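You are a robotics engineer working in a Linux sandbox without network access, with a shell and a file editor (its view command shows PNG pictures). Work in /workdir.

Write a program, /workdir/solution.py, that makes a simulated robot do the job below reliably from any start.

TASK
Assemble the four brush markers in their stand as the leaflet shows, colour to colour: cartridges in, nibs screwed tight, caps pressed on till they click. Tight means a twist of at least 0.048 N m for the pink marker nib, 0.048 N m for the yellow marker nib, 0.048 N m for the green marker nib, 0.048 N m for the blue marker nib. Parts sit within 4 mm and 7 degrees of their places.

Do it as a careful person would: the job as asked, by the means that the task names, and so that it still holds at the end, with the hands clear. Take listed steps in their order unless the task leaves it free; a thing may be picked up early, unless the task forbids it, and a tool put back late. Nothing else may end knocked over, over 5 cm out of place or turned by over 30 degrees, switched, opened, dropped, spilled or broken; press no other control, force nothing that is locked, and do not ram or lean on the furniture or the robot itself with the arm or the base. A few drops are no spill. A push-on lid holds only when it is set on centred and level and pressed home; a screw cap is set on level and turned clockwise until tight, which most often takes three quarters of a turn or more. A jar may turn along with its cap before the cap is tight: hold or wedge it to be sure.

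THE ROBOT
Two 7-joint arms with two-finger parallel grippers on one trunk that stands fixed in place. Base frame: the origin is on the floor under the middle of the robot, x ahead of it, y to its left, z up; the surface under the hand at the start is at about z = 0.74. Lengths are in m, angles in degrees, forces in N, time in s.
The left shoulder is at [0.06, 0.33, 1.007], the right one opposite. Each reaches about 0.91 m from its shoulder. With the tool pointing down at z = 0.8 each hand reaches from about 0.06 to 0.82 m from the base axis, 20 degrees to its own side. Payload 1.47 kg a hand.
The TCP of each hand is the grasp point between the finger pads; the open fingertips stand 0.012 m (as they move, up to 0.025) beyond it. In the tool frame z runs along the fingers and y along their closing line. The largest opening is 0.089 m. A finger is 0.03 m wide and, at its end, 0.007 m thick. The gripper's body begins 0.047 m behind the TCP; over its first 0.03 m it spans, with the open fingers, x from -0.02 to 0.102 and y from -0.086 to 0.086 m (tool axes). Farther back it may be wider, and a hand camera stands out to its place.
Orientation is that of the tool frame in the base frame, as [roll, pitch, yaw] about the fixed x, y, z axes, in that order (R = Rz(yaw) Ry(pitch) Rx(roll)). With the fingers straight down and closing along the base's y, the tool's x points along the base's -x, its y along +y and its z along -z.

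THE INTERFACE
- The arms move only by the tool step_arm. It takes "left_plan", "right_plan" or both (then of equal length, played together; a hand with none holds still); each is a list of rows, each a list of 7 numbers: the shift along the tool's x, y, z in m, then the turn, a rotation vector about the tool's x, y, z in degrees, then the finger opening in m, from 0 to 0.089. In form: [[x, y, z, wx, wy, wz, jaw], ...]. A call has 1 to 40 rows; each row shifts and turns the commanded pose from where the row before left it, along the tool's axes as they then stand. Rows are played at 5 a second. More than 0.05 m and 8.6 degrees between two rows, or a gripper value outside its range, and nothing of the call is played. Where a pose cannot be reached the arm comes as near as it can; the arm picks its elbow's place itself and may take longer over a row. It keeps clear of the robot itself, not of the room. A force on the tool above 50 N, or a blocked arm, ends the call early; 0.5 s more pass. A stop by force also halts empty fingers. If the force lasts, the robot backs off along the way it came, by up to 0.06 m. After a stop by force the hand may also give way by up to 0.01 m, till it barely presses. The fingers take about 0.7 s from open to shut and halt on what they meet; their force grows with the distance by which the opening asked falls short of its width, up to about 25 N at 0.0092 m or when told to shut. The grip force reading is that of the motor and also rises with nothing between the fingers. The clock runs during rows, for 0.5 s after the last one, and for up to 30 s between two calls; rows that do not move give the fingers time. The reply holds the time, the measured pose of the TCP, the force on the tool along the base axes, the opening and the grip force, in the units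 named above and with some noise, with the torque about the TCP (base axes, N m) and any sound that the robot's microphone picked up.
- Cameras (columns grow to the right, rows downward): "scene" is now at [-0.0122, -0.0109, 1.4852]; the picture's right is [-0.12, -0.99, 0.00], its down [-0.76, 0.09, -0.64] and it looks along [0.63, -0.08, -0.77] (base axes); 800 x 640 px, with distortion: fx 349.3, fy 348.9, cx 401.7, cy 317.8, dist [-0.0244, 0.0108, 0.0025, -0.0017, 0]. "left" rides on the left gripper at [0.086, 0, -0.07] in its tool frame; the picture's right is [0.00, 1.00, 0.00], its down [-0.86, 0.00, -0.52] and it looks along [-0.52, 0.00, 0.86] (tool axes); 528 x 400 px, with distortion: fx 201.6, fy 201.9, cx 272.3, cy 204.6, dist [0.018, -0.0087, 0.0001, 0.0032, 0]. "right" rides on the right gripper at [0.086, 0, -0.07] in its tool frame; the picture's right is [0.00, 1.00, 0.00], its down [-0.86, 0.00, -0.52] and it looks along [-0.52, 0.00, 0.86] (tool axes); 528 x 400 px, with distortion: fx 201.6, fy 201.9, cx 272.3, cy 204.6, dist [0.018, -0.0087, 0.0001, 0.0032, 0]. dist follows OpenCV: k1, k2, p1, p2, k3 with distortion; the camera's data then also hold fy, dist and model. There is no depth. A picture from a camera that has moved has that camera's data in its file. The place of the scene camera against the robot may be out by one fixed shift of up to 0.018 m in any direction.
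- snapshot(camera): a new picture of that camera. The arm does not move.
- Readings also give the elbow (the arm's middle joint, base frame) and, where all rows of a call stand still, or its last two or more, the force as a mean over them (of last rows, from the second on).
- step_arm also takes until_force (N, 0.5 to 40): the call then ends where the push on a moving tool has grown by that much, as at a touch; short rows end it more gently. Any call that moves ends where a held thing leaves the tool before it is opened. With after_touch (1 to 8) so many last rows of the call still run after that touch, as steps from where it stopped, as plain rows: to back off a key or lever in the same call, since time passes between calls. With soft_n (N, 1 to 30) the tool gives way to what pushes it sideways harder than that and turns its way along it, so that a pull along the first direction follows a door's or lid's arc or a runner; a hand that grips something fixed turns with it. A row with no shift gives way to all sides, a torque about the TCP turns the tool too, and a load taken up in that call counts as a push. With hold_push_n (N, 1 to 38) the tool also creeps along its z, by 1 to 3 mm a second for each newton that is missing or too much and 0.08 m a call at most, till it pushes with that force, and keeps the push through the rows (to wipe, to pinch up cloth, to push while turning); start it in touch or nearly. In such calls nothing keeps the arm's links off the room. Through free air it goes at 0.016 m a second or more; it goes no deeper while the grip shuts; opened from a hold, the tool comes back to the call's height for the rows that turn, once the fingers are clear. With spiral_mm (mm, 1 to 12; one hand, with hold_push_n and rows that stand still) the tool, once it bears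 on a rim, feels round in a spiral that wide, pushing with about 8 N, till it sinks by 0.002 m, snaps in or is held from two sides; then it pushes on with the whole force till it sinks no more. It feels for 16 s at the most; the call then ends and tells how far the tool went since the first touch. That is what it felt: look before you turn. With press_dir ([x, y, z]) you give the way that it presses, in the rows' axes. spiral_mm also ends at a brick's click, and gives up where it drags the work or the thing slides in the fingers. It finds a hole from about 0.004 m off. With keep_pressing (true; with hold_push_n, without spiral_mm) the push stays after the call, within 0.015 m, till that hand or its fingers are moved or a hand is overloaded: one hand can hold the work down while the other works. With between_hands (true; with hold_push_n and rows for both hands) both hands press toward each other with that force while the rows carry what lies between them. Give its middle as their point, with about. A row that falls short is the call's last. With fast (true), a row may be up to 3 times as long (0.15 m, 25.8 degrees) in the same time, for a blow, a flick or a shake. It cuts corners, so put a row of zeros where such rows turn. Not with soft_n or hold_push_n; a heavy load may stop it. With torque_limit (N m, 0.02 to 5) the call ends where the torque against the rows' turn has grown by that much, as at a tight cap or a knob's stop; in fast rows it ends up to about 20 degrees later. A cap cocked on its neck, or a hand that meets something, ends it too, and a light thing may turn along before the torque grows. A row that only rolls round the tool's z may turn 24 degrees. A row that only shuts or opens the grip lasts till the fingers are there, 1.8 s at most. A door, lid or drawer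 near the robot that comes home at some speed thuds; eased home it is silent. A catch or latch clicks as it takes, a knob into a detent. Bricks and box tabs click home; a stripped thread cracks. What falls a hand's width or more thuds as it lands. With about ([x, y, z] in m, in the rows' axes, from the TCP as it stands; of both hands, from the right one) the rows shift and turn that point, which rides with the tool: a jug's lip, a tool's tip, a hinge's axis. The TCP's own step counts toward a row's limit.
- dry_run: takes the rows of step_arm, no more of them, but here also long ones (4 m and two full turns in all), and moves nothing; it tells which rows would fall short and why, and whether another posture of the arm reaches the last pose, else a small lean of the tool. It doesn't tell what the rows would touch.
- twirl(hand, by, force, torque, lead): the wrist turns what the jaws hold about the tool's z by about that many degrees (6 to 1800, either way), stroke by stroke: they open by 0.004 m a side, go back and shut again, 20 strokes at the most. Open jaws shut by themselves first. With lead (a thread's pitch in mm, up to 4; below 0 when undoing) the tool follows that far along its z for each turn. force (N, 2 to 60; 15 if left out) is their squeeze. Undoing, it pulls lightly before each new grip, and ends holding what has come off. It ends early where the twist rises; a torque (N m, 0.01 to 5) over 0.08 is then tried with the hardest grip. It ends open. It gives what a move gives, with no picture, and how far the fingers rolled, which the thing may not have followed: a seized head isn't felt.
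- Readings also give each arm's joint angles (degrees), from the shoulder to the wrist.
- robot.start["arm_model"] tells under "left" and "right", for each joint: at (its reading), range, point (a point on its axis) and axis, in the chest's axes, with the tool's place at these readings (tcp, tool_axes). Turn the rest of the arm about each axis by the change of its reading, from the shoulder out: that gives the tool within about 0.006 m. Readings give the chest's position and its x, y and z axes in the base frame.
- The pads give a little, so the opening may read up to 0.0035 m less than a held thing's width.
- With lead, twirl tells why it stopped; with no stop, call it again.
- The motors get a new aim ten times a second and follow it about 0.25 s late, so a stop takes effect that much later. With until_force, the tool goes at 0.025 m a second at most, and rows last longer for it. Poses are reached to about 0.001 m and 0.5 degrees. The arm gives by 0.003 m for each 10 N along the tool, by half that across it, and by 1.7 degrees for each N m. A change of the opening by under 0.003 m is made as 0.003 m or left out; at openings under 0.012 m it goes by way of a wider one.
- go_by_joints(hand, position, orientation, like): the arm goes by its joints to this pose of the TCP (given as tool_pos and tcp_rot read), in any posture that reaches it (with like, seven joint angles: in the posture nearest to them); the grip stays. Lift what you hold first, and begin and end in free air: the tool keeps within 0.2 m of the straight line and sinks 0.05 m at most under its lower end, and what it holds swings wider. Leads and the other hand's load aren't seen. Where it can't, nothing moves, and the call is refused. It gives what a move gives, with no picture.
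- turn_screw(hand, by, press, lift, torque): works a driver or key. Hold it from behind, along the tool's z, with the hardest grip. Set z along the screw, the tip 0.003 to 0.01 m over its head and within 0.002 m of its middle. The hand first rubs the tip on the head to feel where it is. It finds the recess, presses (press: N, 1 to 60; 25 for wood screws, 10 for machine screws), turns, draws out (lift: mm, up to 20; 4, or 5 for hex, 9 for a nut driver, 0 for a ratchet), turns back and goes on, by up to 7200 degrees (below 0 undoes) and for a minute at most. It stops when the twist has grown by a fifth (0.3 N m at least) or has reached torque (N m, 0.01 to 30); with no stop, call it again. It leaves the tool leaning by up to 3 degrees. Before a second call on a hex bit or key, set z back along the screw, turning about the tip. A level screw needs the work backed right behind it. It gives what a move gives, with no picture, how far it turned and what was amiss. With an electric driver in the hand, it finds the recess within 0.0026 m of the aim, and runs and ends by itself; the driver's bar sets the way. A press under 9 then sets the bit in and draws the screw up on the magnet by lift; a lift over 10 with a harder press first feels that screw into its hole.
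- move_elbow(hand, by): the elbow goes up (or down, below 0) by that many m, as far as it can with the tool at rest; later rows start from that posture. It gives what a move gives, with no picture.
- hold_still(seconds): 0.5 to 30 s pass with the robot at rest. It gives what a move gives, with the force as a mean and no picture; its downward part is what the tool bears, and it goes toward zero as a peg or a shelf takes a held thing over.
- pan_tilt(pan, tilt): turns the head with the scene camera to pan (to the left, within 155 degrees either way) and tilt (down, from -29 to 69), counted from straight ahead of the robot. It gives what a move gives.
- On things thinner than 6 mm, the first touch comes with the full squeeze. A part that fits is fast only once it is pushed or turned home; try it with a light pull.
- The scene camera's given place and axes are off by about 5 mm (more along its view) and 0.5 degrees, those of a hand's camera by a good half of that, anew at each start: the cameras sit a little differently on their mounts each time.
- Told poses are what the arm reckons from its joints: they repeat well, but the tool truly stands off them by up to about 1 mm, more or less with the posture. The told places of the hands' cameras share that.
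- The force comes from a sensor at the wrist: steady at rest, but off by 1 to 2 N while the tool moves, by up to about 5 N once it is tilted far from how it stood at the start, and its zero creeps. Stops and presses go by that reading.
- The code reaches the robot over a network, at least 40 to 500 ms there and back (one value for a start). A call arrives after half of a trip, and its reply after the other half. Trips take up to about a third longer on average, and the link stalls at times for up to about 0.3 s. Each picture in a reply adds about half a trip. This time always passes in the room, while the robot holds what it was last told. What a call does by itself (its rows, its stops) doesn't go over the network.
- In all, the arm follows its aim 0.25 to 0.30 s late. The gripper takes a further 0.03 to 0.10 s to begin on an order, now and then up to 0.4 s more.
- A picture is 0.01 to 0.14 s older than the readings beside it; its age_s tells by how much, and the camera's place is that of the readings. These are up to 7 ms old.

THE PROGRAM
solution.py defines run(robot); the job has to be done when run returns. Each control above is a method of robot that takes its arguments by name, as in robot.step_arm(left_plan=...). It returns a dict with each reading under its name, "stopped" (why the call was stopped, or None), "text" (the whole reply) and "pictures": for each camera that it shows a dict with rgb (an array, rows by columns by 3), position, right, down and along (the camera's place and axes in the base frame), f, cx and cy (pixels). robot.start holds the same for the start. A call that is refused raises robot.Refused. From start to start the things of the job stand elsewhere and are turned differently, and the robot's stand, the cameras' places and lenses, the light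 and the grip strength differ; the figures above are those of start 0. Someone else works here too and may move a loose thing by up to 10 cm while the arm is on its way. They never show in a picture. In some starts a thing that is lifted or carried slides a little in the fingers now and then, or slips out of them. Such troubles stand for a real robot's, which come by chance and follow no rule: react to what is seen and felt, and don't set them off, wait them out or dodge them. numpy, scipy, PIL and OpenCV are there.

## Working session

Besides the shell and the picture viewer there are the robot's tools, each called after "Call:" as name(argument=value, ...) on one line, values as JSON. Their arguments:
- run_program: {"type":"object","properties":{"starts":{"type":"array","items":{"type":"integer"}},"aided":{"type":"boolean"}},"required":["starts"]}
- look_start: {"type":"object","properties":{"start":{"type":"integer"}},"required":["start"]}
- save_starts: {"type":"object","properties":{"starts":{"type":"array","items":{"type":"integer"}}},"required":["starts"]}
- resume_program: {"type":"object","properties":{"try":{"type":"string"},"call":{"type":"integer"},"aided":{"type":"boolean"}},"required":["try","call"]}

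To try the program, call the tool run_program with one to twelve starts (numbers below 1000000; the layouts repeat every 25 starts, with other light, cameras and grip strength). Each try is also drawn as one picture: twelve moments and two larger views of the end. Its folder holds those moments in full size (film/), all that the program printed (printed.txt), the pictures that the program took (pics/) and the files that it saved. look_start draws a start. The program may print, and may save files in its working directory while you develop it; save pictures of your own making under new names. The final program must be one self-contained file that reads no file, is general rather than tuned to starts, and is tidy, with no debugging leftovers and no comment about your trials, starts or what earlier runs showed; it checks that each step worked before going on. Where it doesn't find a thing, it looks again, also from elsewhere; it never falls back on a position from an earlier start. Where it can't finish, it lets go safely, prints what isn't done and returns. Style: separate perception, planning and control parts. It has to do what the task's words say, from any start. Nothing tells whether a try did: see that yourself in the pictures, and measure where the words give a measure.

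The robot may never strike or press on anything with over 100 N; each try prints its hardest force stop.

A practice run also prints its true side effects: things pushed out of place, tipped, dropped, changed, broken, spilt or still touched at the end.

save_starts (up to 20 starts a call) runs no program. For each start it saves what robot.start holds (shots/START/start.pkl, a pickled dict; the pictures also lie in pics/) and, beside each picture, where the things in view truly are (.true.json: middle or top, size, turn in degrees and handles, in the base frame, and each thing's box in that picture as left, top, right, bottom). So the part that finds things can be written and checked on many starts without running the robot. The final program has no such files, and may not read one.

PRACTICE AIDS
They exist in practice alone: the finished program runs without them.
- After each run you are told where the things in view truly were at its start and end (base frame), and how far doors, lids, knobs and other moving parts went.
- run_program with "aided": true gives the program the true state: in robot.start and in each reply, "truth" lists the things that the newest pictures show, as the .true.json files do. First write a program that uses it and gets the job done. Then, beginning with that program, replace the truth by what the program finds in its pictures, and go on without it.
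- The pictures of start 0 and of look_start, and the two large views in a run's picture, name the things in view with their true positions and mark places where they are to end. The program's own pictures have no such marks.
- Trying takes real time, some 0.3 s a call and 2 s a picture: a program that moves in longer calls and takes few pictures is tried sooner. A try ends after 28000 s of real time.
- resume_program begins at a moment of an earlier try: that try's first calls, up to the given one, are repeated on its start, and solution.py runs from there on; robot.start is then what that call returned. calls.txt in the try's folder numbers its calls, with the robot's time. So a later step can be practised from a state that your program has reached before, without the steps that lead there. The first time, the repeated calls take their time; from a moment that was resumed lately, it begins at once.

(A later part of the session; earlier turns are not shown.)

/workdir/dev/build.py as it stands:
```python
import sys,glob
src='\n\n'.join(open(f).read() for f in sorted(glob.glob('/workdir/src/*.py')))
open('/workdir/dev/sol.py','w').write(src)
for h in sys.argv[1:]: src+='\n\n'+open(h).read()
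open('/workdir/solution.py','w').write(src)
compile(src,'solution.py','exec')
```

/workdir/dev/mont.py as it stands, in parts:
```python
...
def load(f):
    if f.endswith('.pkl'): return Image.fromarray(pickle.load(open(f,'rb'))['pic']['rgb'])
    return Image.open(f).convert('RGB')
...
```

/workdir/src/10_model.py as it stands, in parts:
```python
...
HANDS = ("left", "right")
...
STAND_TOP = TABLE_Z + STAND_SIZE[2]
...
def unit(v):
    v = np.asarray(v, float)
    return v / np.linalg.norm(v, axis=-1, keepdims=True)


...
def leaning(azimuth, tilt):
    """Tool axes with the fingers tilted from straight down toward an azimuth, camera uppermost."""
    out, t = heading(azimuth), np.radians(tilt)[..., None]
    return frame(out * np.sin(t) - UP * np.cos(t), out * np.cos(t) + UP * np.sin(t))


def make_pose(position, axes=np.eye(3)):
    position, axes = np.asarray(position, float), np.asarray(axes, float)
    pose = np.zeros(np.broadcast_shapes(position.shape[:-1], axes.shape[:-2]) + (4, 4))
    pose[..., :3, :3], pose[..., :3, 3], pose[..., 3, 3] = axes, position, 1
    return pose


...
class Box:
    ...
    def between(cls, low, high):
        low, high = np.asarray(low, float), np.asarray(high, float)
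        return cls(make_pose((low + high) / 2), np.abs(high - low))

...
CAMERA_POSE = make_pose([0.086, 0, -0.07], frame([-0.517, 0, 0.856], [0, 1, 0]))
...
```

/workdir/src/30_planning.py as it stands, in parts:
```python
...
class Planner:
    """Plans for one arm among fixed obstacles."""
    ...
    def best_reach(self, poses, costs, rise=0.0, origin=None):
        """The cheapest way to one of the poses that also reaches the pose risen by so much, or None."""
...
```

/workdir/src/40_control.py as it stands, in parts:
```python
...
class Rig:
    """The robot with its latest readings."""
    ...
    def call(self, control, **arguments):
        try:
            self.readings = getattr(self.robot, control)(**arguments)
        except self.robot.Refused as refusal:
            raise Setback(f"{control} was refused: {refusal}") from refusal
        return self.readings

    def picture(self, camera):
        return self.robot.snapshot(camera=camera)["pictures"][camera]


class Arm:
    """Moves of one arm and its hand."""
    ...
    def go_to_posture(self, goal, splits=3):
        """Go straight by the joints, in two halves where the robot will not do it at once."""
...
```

```bash
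cd /workdir && df -h . | tail -1; ls runs/011_start0/pics | head; cat shots/0/pics/*scene.true.json | head -c 900; cat > dev/rec.py <<'E'

# ---- development hooks ----
import pickle, time
np.set_printoptions(precision=2, suppress=True, linewidth=200)
LOG = open('log.txt', 'w')
def log(*a): print(*a, file=LOG, flush=True)
SHOTS = []; TRUTH = {}; TAG = ['']
def _picture(self, camera):
    r = self.robot.snapshot(camera=camera)
    pic = r['pictures'][camera]
    for t in r.get('truth') or []: TRUTH[t['name']] = t
    SHOTS.append(dict(cam=camera, tag=TAG[0], pic={k: v for k, v in pic.items() if k != 'rgb'}, truth=r.get('truth'),
                      png=cv2.imencode('.png', pic['rgb'])[1], state={k: v for k, v in self.readings.items() if k not in ('pictures', 'truth', 'arm_model')}))
    log('   shot', len(SHOTS) - 1, camera, TAG[0])
    with open('shots.pkl', 'ab') as f: pickle.dump(SHOTS[-1], f)
    SHOTS[-1] = None
    return pic
Rig.picture = _picture
_call = Rig.call
NCALL = [0]
def _logged(self, control, **kw):
    t0 = time.process_time()
    try: r = _call(self, control, **kw)
    except Setback as e:
        log('   REFUSED', control, str(e)[:200]); raise
    h = kw.get('hand') or ('left' if 'left_plan' in kw else 'right')
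    extra = [x for x in r['text'].split('\n') if not x.startswith(('left_', 'right_', 'chest', 'head', 'time_s', 'left joints', 'right joints', 'stopped in', 'truth')) and x]
    n = len(kw.get(h + '_plan', []))
    log(f"  {r['time_s']:6.1f} {control[:5]} {h[0]} n{n}", np.array(r[h + '_tool_pos']) * 1000, 'q', np.round(r[h + '_joint angles']).astype(int), 'F', r[h + '_ft_force'], 'T', r[h + '_ft_torque'], 'w', r[h + '_width'],
        ('dq %.0f' % np.abs(np.array(kw['like']) - r[h + '_joint angles']).max()) if 'like' in kw else '', (r['stopped'] or '')[:160], ' '.join(extra)[:160])
    return r
Rig.call = _logged
E
cat > dev/survey.py <<'E'
def run(robot):
    log('wall', time.time())
    rig = Rig(robot); arms = {h: Arm(rig, h) for h in HANDS}
    T = {t['name']: t for t in robot.start['truth']}
    pickle.dump({k: v for k, v in robot.start.items() if k != 'pictures'}, open('start.pkl', 'wb'))
    def planner(a):
        o = arms['left' if a.hand == 'right' else 'right']
        return Planner(a.chain, a.posture, solids + o.chain.solids(o.posture, o.jaw))
    def go(a, r):
        if r is None: log('no reach'); return False
        route = planner(a).route(r.above, a.jaw)
        if route is None: log('no route'); return False
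        for q in route: a.go_to_posture(q)
        return True
    def park(a):
        s = 1 if a.hand == 'left' else -1
        go(a, planner(a).best_reach(make_pose([.33, .52 * s, 1.03], leaning(np.array([20. * s]), np.array([10.]))), [0]))
    solids = [Box.between([0.25, -1, .5], [1.5, 1, .79])]
    for a in arms.values(): park(a)
    rig.call('pan_tilt', pan=0, tilt=50)
    TAG[0] = 'scene'; rig.picture('scene')
    T.update(TRUTH)
    st = np.array(T['marker stand']['centre']); st[2] = STAND_TOP
    bar = np.mean([t['centre'] for n, t in T.items() if 'barrel' in n or 'cartridge' in n], axis=0)
    loose = np.array([t['centre'] for n, t in T.items() if n.endswith(('nib', 'cap'))])
    nb = np.median(loose, axis=0); nb[0] = bar[0]
    solids += [Box.between([st[0] + .2, -.6, .5], [1.5, .6, 1.02]), Box.between(bar - [.09, .12, .1], bar + [.09, .12, .05])]
    def look(a, tag, target, d, **kw):
        TAG[0] = tag
        if go(a, planner(a).look(np.array(target), d, a.jaw, **kw)): rig.picture(a.hand)
    def rolled(a, tag, az, tilt, d):
        TAG[0] = tag
        axes = leaning(az + np.array([0., 10, -10]), np.array([tilt] * 3, float))
        poses = make_pose(st - axes @ (CAMERA_POSE[:3, 3] + d * unit([-.25, 0, 1])), axes)
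        if go(a, planner(a).best_reach(poses, [0, 1, 1])): rig.picture(a.hand)
    for a in arms.values():
        s = 1 if a.hand == 'left' else -1
        look(a, 'stand', st, .2)
        rolled(a, 'stand', -s * 100., 15, .2)
        rolled(a, 'stand', s * 60., 5, .2)
        look(a, 'stand', st, .2, tilt=50)
        if a.hand == 'left':
            look(a, 'barrels', bar + [.055, 0, .01], .19, aside=.04)
            look(a, 'barrels', bar + [.055, 0, .01], .19, aside=-.04)
            look(a, 'carts', bar + [-.055, 0, 0], .19, aside=-.04)
            look(a, 'carts', bar + [-.055, 0, 0], .19, aside=.04)
        else:
            look(a, 'nibs', nb + [.075, 0, 0], .2, aside=-.045)
            look(a, 'nibs', nb + [.075, 0, 0], .2, aside=.045)
            look(a, 'nibs', nb + [-.06, 0, 0], .2, aside=.045)
            look(a, 'nibs', nb + [-.06, 0, 0], .2, aside=-.045)
            far = loose[np.argmax(np.linalg.norm(loose - nb, axis=1))]
            look(a, 'far', far, .18, aside=.045)
            look(a, 'far', far, .18, aside=-.045)
        if a.hand == 'left': park(a)
    log('wall', time.time())
E
python3 dev/build.py dev/rec.py dev/survey.py
```

```text
/dev/vda        252G  1.6G   80G   2% /
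211_left.json
211_left.png
212_right.json
212_right.png
213_left.json
213_left.png
214_scene.json
214_scene.png
223_right.json
223_right.png
{"time_s": 0.0, "things": [{"name": "marker stand", "centre": [0.522, -0.08, 0.759], "size": [0.26, 0.096, 0.038], "yaw": -96.0, "tilt": 0, "foot_top_z": [0.74, 0.778], "box": [349, 315, 457, 355]}, {"name": "pink marker barrel", "centre": [0.608, 0.285, 0.785], "size": [0.02, 0.02, 0.083], "yaw": -90.0, "tilt": 0, "foot_top_z": [0.744, 0.827], "box": [250, 303, 265, 325]}, {"name": "pink ink cartridge", "centre": [0.493, 0.225, 0.775], "size": [0.011, 0.011, 0.062], "yaw": -90.0, "tilt": 0, "foot_top_z": [0.744, 0.806], "box": [272, 344, 282, 359]}, {"name": "yellow marker barrel", "centre": [0.608, 0.165, 0.785], "size": [0.02, 0.02, 0.083], "yaw": -90.0, "tilt": 0, "foot_top_z": [0.744, 0.827], "box": [298, 298, 311, 321]}, {"name": "yellow ink cartridge", "centre": [0.493, 0.285, 0.775], "size": [0.011, 0.011, 0.062], "yaw": -90.0, "tilt": 0, "foot_top_z": [0.744, 0.806], "box": [246
```

Call:
run_program(starts=[1,6,17], aided=true)

```text
start 1: the program ran to its end; ended at 61 s after 43 calls; force stops 0; side effects: none; picture: runs/012_start1/film.png
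truly, at the start (base frame, m): marker stand middle [0.693, -0.017, 0.759], turned -99.0 degrees; pink marker barrel middle [0.758, 0.335, 0.785], turned -90.0 degrees; pink ink cartridge middle [0.643, 0.275, 0.775], turned -90.0 degrees; yellow marker barrel middle [0.758, 0.215, 0.785], turned -90.0 degrees; yellow ink cartridge middle [0.643, 0.335, 0.775], turned -90.0 degrees; green marker barrel middle [0.758, 0.395, 0.785], turned -90.0 degrees; green ink cartridge middle [0.643, 0.215, 0.775], turned -90.0 degrees; blue marker barrel middle [0.758, 0.275, 0.785], turned -90.0 degrees; blue ink cartridge middle [0.643, 0.395, 0.775], turned -90.0 degrees; pink marker nib middle [0.643, -0.283, 0.759], turned -44.0 degrees; pink marker cap middle [0.756, -0.368, 0.77], turned -96.0 degrees; yellow marker nib middle [0.62, -0.441, 0.759], turned -32.0 degrees; yellow marker cap middle [0.755, -0.274, 0.759], turned 72.0 degrees; green marker nib middle [0.701, -0.32, 0.759], turned 36.0 degrees; green marker cap middle [0.697, -0.389, 0.759], turned 87.0 degrees; blue marker nib middle [0.615, -0.325, 0.759], turned 81.0 degrees
truly, at the end (base frame, m): marker stand middle [0.693, -0.017, 0.759], turned -99.0 degrees; pink marker barrel middle [0.758, 0.335, 0.785], turned -90.0 degrees; pink ink cartridge middle [0.643, 0.275, 0.775], turned -90.0 degrees; yellow marker barrel middle [0.758, 0.215, 0.785], turned -90.0 degrees; yellow ink cartridge middle [0.643, 0.335, 0.775], turned -90.0 degrees; green marker barrel middle [0.758, 0.395, 0.785], turned -90.0 degrees; green ink cartridge middle [0.643, 0.215, 0.775], turned -90.0 degrees; blue marker barrel middle [0.758, 0.275, 0.785], turned -90.0 degrees; blue ink cartridge middle [0.643, 0.395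, 0.775], turned -90.0 degrees; pink marker nib middle [0.643, -0.283, 0.759], turned -44.0 degrees; pink marker cap middle [0.756, -0.368, 0.77], turned -96.0 degrees; yellow marker nib middle [0.62, -0.441, 0.759], turned -32.0 degrees; yellow marker cap middle [0.755, -0.274, 0.759], turned 72.0 degrees; green marker nib middle [0.701, -0.32, 0.759], turned 36.0 degrees; green marker cap middle [0.697, -0.389, 0.759], turned 87.0 degrees; blue marker nib middle [0.615, -0.325, 0.759], turned 81.0 degrees

start 6: the program ran to its end; ended at 62 s after 45 calls; force stops 0; side effects: none; picture: runs/012_start6/film.png
truly, at the start (base frame, m): marker stand middle [0.482, 0.019, 0.759], turned -98.0 degrees; pink marker barrel middle [0.558, 0.385, 0.785], turned -90.0 degrees; pink ink cartridge middle [0.443, 0.325, 0.775], turned -90.0 degrees; yellow marker barrel middle [0.558, 0.265, 0.785], turned -90.0 degrees; yellow ink cartridge middle [0.443, 0.385, 0.775], turned -90.0 degrees; green marker barrel middle [0.558, 0.445, 0.785], turned -90.0 degrees; green ink cartridge middle [0.443, 0.265, 0.775], turned -90.0 degrees; blue marker barrel middle [0.558, 0.325, 0.785], turned -90.0 degrees; blue ink cartridge middle [0.443, 0.445, 0.775], turned -90.0 degrees; pink marker nib middle [0.544, -0.066, 0.75], turned -65.0 degrees; pink marker cap middle [0.502, -0.389, 0.759], turned 93.0 degrees; yellow marker nib middle [0.537, -0.315, 0.759], turned 139.0 degrees; yellow marker cap middle [0.409, -0.362, 0.759], turned 77.0 degrees; green marker nib middle [0.624, -0.31, 0.759], turned 88.0 degrees; green marker cap middle [0.453, -0.321, 0.759], turned 120.0 degrees; blue marker nib middle [0.64, -0.269, 0.759], turned 75.0 degrees
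truly, at the end (base frame, m): marker stand middle [0.482, 0.019, 0.759], turned -98.0 degrees; pink marker barrel middle [0.558, 0.385, 0.785], turned -90.0 degrees; pink ink cartridge middle [0.443, 0.325, 0.775], turned -90.0 degrees; yellow marker barrel middle [0.558, 0.265, 0.785], turned -90.0 degrees; yellow ink cartridge middle [0.443, 0.385, 0.775], turned -90.0 degrees; green marker barrel middle [0.558, 0.445, 0.785], turned -90.0 degrees; green ink cartridge middle [0.443, 0.265, 0.775], turned -90.0 degrees; blue marker barrel middle [0.558, 0.325, 0.785], turned -90.0 degrees; blue ink cartridge middle [0.443, 0.445, 0.775], turned -90.0 degrees; pink marker nib middle [0.544, -0.066, 0.75], turned -65.0 degrees; pink marker cap middle [0.502, -0.389, 0.759], turned 93.0 degrees; yellow marker nib middle [0.537, -0.315, 0.759], turned 139.0 degrees; yellow marker cap middle [0.409, -0.362, 0.759], turned 77.0 degrees; green marker nib middle [0.624, -0.31, 0.759], turned 88.0 degrees; green marker cap middle [0.453, -0.321, 0.759], turned 120.0 degrees; blue marker nib middle [0.64, -0.269, 0.759], turned 75.0 degrees

start 17: the program ran to its end; ended at 72 s after 45 calls; force stops 0; side effects: none; picture: runs/012_start17/film.png
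truly, at the start (base frame, m): marker stand middle [0.637, -0.031, 0.759], turned -98.0 degrees; pink marker barrel middle [0.708, 0.335, 0.785], turned -90.0 degrees; pink ink cartridge middle [0.593, 0.275, 0.775], turned -90.0 degrees; yellow marker barrel middle [0.708, 0.215, 0.785], turned -90.0 degrees; yellow ink cartridge middle [0.593, 0.335, 0.775], turned -90.0 degrees; green marker barrel middle [0.708, 0.395, 0.785], turned -90.0 degrees; green ink cartridge middle [0.593, 0.215, 0.775], turned -90.0 degrees; blue marker barrel middle [0.708, 0.275, 0.785], turned -90.0 degrees; blue ink cartridge middle [0.593, 0.395, 0.775], turned -90.0 degrees; pink marker nib middle [0.733, -0.301, 0.759], turned 30.0 degrees; pink marker cap middle [0.642, -0.273, 0.759], turned -1.0 degrees; yellow marker nib middle [0.537, -0.299, 0.759], turned -126.0 degrees; yellow marker cap middle [0.651, -0.343, 0.759], turned 36.0 degrees; green marker nib middle [0.748, -0.513, 0.749], turned -50.0 degrees; green marker cap middle [0.748, -0.351, 0.759], turned -24.0 degrees; blue marker nib middle [0.581, -0.402, 0.759], turned 45.0 degrees
truly, at the end (base frame, m): marker stand middle [0.637, -0.031, 0.759], turned -98.0 degrees; pink marker barrel middle [0.708, 0.335, 0.785], turned -90.0 degrees; pink ink cartridge middle [0.593, 0.275, 0.775], turned -90.0 degrees; yellow marker barrel middle [0.708, 0.215, 0.785], turned -90.0 degrees; yellow ink cartridge middle [0.593, 0.335, 0.775], turned -90.0 degrees; green marker barrel middle [0.708, 0.395, 0.785], turned -90.0 degrees; green ink cartridge middle [0.593, 0.215, 0.775], turned -90.0 degrees; blue marker barrel middle [0.708, 0.275, 0.785], turned -90.0 degrees; blue ink cartridge middle [0.593, 0.395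, 0.775], turned -90.0 degrees; pink marker nib middle [0.733, -0.301, 0.759], turned 30.0 degrees; pink marker cap middle [0.642, -0.273, 0.759], turned -1.0 degrees; yellow marker nib middle [0.537, -0.299, 0.759], turned -126.0 degrees; yellow marker cap middle [0.651, -0.343, 0.759], turned 36.0 degrees; green marker nib middle [0.748, -0.513, 0.749], turned -50.0 degrees; green marker cap middle [0.748, -0.351, 0.759], turned -24.0 degrees; blue marker nib middle [0.581, -0.402, 0.759], turned 45.0 degrees
```

```bash
cd /workdir; ls -d runs/01*; grep -h wall runs/01[2-4]*/log.txt; cut -c1-200 runs/012*/log.txt | head -60
```

```text
runs/010_start0
runs/011_start0
runs/012_start1
runs/012_start17
runs/012_start6
wall 1798198393.8407936
wall 1798198463.798188
wall 1798198393.333837
wall 1798198466.0795853
wall 1798198393.214992
wall 1798198461.9690788
wall 1798198393.8407936
     3.7 go_by l n0 [ 329.4  520.3 1029.5] q [-26 -38  -8 142  -3  66 -12] F [0.0, -0.2, 0.1] T [0.02, 0.0, -0.01] w 0.0888 dq 1  
     7.2 go_by r n0 [ 330.1 -519.9 1029.8] q [-16 -39 -17 142 -10  67  -6] F [-0.6, 0.4, 0.1] T [-0.05, -0.08, 0.0] w 0.0888 dq 0  
     8.5 pan_t r n0 [ 330.2 -519.7 1030. ] q [-16 -39 -17 142 -10  67  -7] F [-0.6, 0.4, 0.0] T [-0.06, -0.08, 0.0] w 0.0888   
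   shot 0 scene scene
    11.3 go_by l n0 [625.5  20.3 881.6] q [ 11  28  20 103 -17  32  11] F [-0.1, 0.1, 0.3] T [-0.04, -0.02, -0.02] w 0.0888 dq 2  
   shot 1 left stand
    14.4 go_by l n0 [704.9  50.3 888.1] q [  5  56  29  53 -10  72 -76] F [-0.1, -0.1, 0.3] T [-0.01, -0.03, 0.0] w 0.0888 dq 0  
   shot 2 left stand
no reach
    16.8 go_by l n0 [647.1  45.6 889.3] q [  6  27  20 107   2  23 -47] F [-0.2, -0.2, 0.2] T [0.0, -0.02, -0.01] w 0.0888 dq 1  
    18.9 go_by l n0 [589.   40.6 828.7] q [ 28  30   0 133   1 -33  -1] F [0.0, 0.1, 0.3] T [-0.03, 0.0, -0.05] w 0.0888 dq 1  
   shot 3 left stand
    21.1 go_by l n0 [587.1 203.9 897.2] q [  8   5   5 140  -2   0  -1] F [0.1, -0.3, 0.6] T [-0.01, 0.05, -0.03] w 0.0888 dq 4  
    22.7 go_by l n0 [680.9 345.9 879.3] q [ -2  22   0 110   3  28  -6] F [0.0, -0.2, 0.1] T [0.0, -0.01, 0.0] w 0.0888 dq 0  
   shot 4 left barrels
    25.1 go_by l n0 [678.  270.7 879.9] q [  7  22  -1 110  -2  28   5] F [-0.1, -0.2, 0.2] T [0.02, -0.02, -0.02] w 0.0888 dq 1  
   shot 5 left barrels
    27.9 go_by l n0 [568.7 270.4 870.1] q [  8   6  -2 135  -4  19   8] F [-0.1, 0.1, 0.3] T [-0.04, -0.01, -0.01] w 0.0888 dq 1  
   shot 6 left carts
    29.8 go_by l n0 [571.4 346.  869.8] q [  1   6  -3 136   5  19  -9] F [0.1, -0.1, 0.3] T [-0.01, 0.01, -0.02] w 0.0888 dq 2  
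   shot 7 left carts
    32.1 go_by l n0 [ 330.6  519.5 1030. ] q [-18 -39 -15 142  -8  66  -8] F [0.0, -0.1, 0.5] T [0.0, 0.03, -0.01] w 0.0888 dq 0  
    34.3 go_by r n0 [623.4 -50.6 882.1] q [ 18  24   8 108  -7  29   5] F [-0.2, 0.1, 0.3] T [-0.02, -0.02, -0.01] w 0.0888 dq 1  
   shot 8 right stand
    37.3 go_by r n0 [704.6 -83.8 888.3] q [  0  52  30  59  -9  70 -78] F [-0.3, 0.5, -0.1] T [-0.06, -0.05, -0.01] w 0.0888 dq 1  
   shot 9 right stand
    41.9 go_by r n0 [662.1  19.3 898.7] q [34 53 -4 50 -2 76 82] F [-0.4, 0.4, 0.3] T [-0.06, -0.06, 0.0] w 0.0888 dq 3  
   shot 10 right stand
    44.4 go_by r n0 [624.5 -26.  893.9] q [ 38  23  -9 110  -8  22  48] F [-0.1, 0.0, -0.1] T [-0.01, -0.03, 0.0] w 0.0888 dq 0  
    46.5 go_by r n0 [586.5 -69.7 828.7] q [ 34  29  -9 136  -6 -35   8] F [-0.5, -0.2, 0.0] T [0.02, -0.04, 0.0] w 0.0888 dq 1  
   shot 11 right stand
    48.5 go_by r n0 [ 642.7 -218.6  873.7] q [ 17  17  -7 130  -5  -1   4] F [-0.4, 0.3, -0.1] T [-0.03, -0.06, -0.02] w 0.0888 dq 2  
    50.1 go_by r n0 [ 698.3 -368.7  858. ] q [ -2  28  -1 106   4  27  -7] F [-0.4, 0.2, 0.2] T [-0.05, -0.04, -0.01] w 0.0888 dq 2  
   shot 12 right nibs
    52.5 go_by r n0 [ 698.1 -284.2  858.3] q [  7  28  -3 106   0  27   4] F [-0.3, 0.0, -0.2] T [-0.01, -0.05, 0.0] w 0.0888 dq 2  
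   shot 13 right nibs
    55.4 go_by r n0 [ 563.8 -283.1  857.9] q [ 10   6  -5 137  -4  17   9] F [-0.2, 0.1, 0.3] T [-0.01, -0.01, 0.0] w 0.0888 dq 1  
   shot 14 right nibs
    57.3 go_by r n0 [ 564.7 -368.5  858.4] q [  1   6  -6 137   7  17 -11] F [-0.2, 0.6, -0.1] T [-0.09, -0.03, -0.03] w 0.0888 dq 2  
   shot 15 right nibs
    59.1 go_by r n0 [ 555.5 -385.3  837.4] q [  4   8 -10 139  -2  13   7] F [-0.2, 0.1, -0.2] T [-0.02, -0.04, 0.0] w 0.0888 dq 2  
   shot 16 right far
    61.0 go_by r n0 [ 538.9 -468.   837.8] q [ -7   8  -8 139  11  14 -15] F [-0.2, 0.1, -0.2] T [-0.02, -0.03, 0.0] w 0.0888 dq 4  
   shot 17 right far
wall 1798198463.798188
wall 1798198393.333837
     3.5 go_by l n0 [ 330.   520.4 1030.1] q [-39 -38   1 142   4  66 -19] F [0.1, 0.2, 0.2] T [-0.02, 0.02, 0.0] w 0.0888 dq 2  
     7.3 go_by r n0 [ 330.1 -519.8 1030.2] q [-15 -40 -17 142 -10  67  -6] F [-0.1, -0.6, 0.3] T [0.11, -0.01, 0.02] w 0.0888 dq 0  
     8.7 pan_t r n0 [ 330.1 -520.  1030.3] q [-15 -40 -17 142 -10  67  -6] F [0.0, -0.5, 0.3] T [0.08, 0.01, 0.01] w 0.0888   
   shot 0 scene scene
    11.5 go_by l n0 [570.7  10.2 881.9] q [  1  23  33 113 -24  29  17] F [-0.4, -0.3, -0.2] T [0.03, -0.05, 0.01] w 0.0888 dq 1  
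   shot 1 left stand
    14.7 go_by l n0 [648.8  36.  888.1] q [ -8  47  45  76 -18  63 -67] F [0.0, -0.1, 0.2] T [0.02, -0.01, -0.02] w 0.0888 dq 1  
   shot 2 left stand
    19.5 go_by l n0 [612.8 -73.3 898.5] q [38 51  0 53 -5 77 99] F [0.2, 0.1, -0.3] T [-0.02, 0.03, -0.01] w 0.0888 dq 1  
   shot 3 left stand
    22.4 go_by l n0 [574.1 -20.2 894.1] q [ 47  20 -12 114 -12  22  60] F [0.1, -0.4, 0.2] T [0.02, 0.01, 0.03] w 0.0888 dq 1  
    24.6 go_by l n0 [535.4  32.7 829.2] q [ 47  27 -18 142 -10 -38  13] F [0.3, -0.4, 0.1] T [0.05, 0.03, 0.01] w 0.0888 dq 2  
   shot 4 left stand
```

```bash
cd /workdir
cat > dev/data.py <<'E'
import pickle,cv2,numpy as np,glob
from PIL import Image
def shots(run):
    out=[]
    with open(f'/workdir/runs/{run}/shots.pkl','rb') as f:
        while True:
            try: s=pickle.load(f)
            except EOFError: return out
            s['pic']['rgb']=cv2.imdecode(s.pop('png'),1); s['T']={t['name']:t for t in s['truth'] or []}; out.append(s)
def mont(ims,cols=3,scale=1,out='/workdir/dev/m.png'):
    ims=[cv2.resize(m,None,fx=scale,fy=scale,interpolation=cv2.INTER_CUBIC if scale>1 else cv2.INTER_AREA) if scale!=1 else m for m in ims]
    w=max(m.shape[1] for m in ims);h=max(m.shape[0] for m in ims)
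    W=np.zeros((h*((len(ims)+cols-1)//cols),w*cols,3),np.uint8)
    for i,m in enumerate(ims): W[(i//cols)*h:(i//cols)*h+m.shape[0],(i%cols)*w:(i%cols)*w+m.shape[1]]=m if m.ndim==3 else m[...,None]
    Image.fromarray(W).save(out)
if __name__=='__main__':
    import sys
    S=shots(sys.argv[1]); mont([S[int(i)]['pic']['rgb'] for i in sys.argv[4:]],int(sys.argv[2]),float(sys.argv[3]))
E
cd dev && python3 - <<'E'
from data import *
ims=[]
for r in ('012_start1','012_start6','012_start17'):
    S=shots(r)
    ims.append(cv2.resize(S[0]['pic']['rgb'][100:500,136:664],(528,400)))
for tag,k in (('stand',0),('barrels',0),('nibs',0),('far',0)):
  for r in ('012_start1','012_start6','012_start17'):
    S=shots(r); ims.append([s for s in S if s['tag']==tag][k]['pic']['rgb'][:300])
mont([m[:300] if i>2 else m[50:350] for i,m in enumerate(ims)],3,1)
E
```

```text
(no output)
```

View /workdir/dev/m.png

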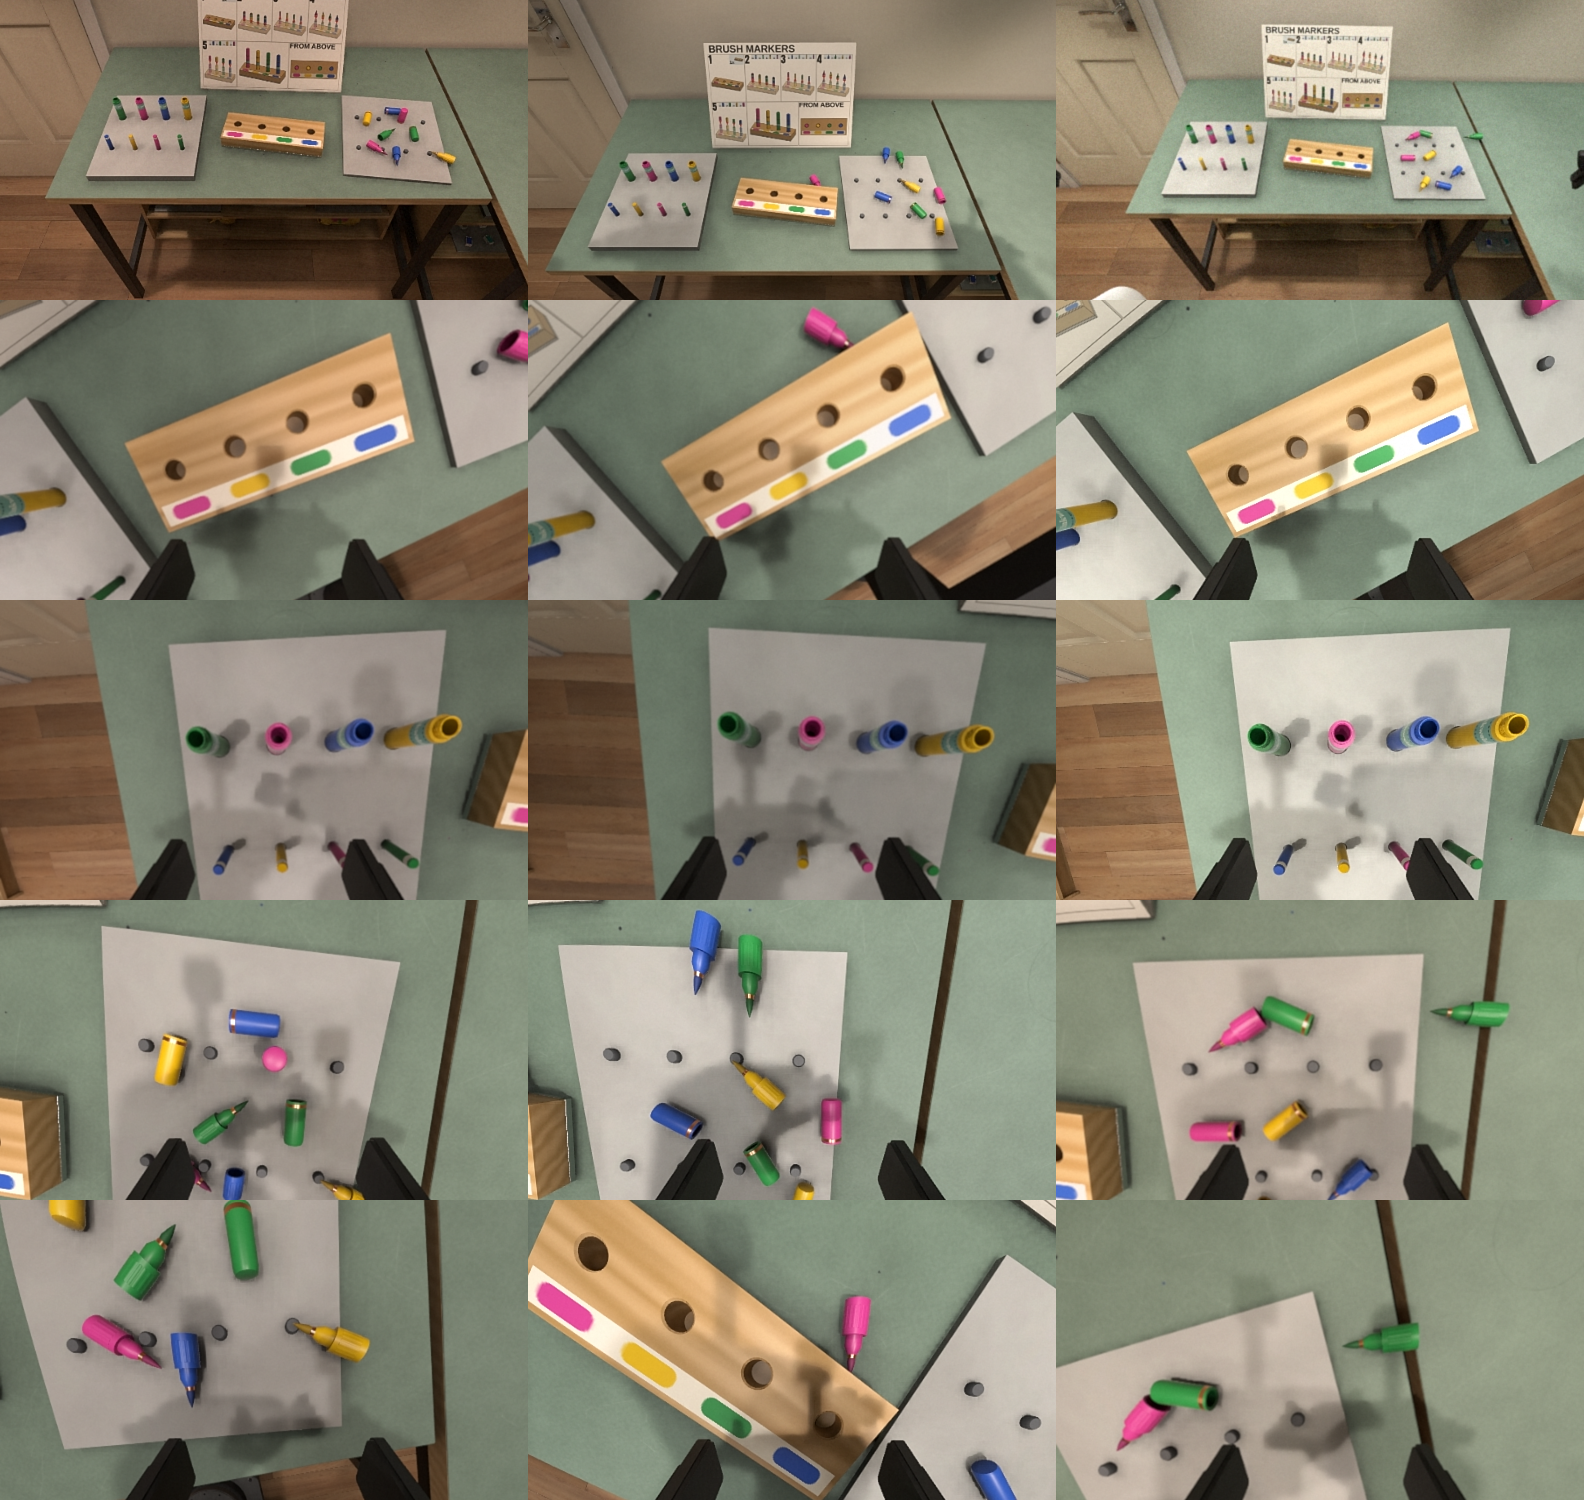

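```bash
cd /workdir/dev && python3 - <<'E'
from data import *
a=shots('012_start6'); b=shots('012_start17'); c=shots('012_start1')
f=[s for s in a if s['tag']=='far'][0]['pic']['rgb']; g=b[1]['pic']['rgb']; n=[s for s in c if s['tag']=='far'][0]['pic']['rgb']
ims=[f[20:140,40:190],f[130:250,200:350],g[60:180,215:390][:,:150],n[100:220,60:210],n[80:200,230:380],[s for s in b if s['tag']=='barrels'][0]['pic']['rgb'][80:200,330:480]]
ims=[cv2.resize(m,None,fx=3.5,fy=3.5,interpolation=cv2.INTER_CUBIC) for m in ims]
top=np.vstack([np.hstack(ims[:3]),np.hstack(ims[3:])])
h=(255*(g[220:400]/255.)**.55).astype(np.uint8)
h=cv2.resize(h,(top.shape[1],int(180*top.shape[1]/528)),interpolation=cv2.INTER_CUBIC)
mont([np.vstack([top,h])],1)
E
```

```text
(no output)
```

View /workdir/dev/m.png

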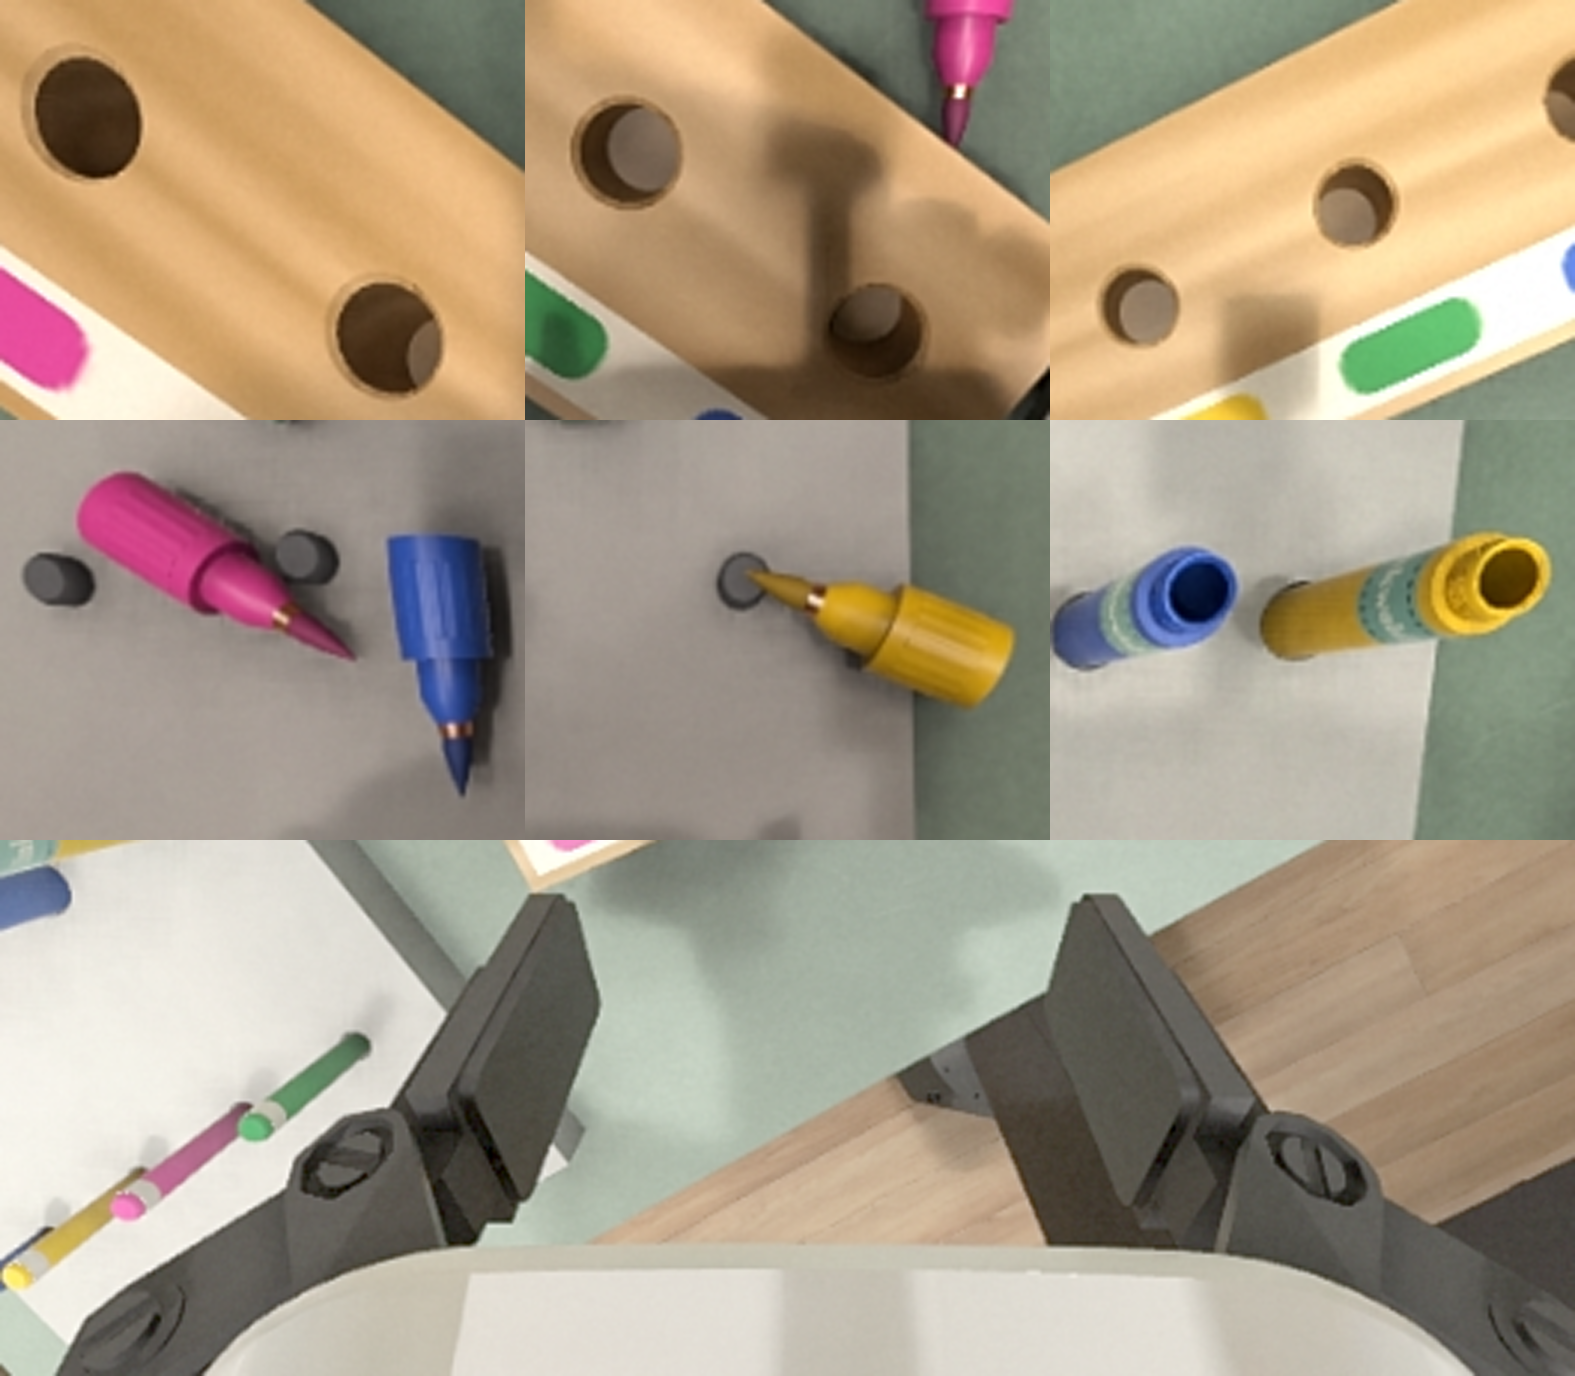

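```bash
cd /workdir/dev && python3 - <<'E'
from data import *
ims=[]
for s in range(25):
    d=pickle.load(open(f'../shots/{s}/start.pkl','rb'))
    for h in ('left','right'):
        p=d['pictures'][h]; ims.append(p['rgb'].max(2).astype(float))
        if s<3: print({k:(np.round(v,4).tolist() if not isinstance(v,str) else v) for k,v in p.items() if k in('f','fy','cx','cy','dist')},d[h+'_width'])
m=np.mean([(i<42) for i in ims[::2]],0); m2=np.mean([(i<42) for i in ims[1::2]],0)
o=np.vstack([(255*m[210:340,80:460]).astype(np.uint8),(255*m2[210:340,80:460]).astype(np.uint8)])
mont([o],1,3.5)
E
```

```text
{'f': 201.6, 'cx': 272.3, 'cy': 204.6, 'fy': 201.9, 'dist': [0.018, -0.0087, 0.0001, 0.0032, 0.0]} 0.0889
{'f': 201.6, 'cx': 272.3, 'cy': 204.6, 'fy': 201.9, 'dist': [0.018, -0.0087, 0.0001, 0.0032, 0.0]} 0.0889
{'f': 201.6, 'cx': 272.3, 'cy': 204.6, 'fy': 201.9, 'dist': [0.018, -0.0087, 0.0001, 0.0032, 0.0]} 0.0888
{'f': 201.6, 'cx': 272.3, 'cy': 204.6, 'fy': 201.9, 'dist': [0.018, -0.0087, 0.0001, 0.0032, 0.0]} 0.0888
{'f': 201.6, 'cx': 272.3, 'cy': 204.6, 'fy': 201.9, 'dist': [0.018, -0.0087, 0.0001, 0.0032, 0.0]} 0.0889
{'f': 201.6, 'cx': 272.3, 'cy': 204.6, 'fy': 201.9, 'dist': [0.018, -0.0087, 0.0001, 0.0032, 0.0]} 0.0889
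```

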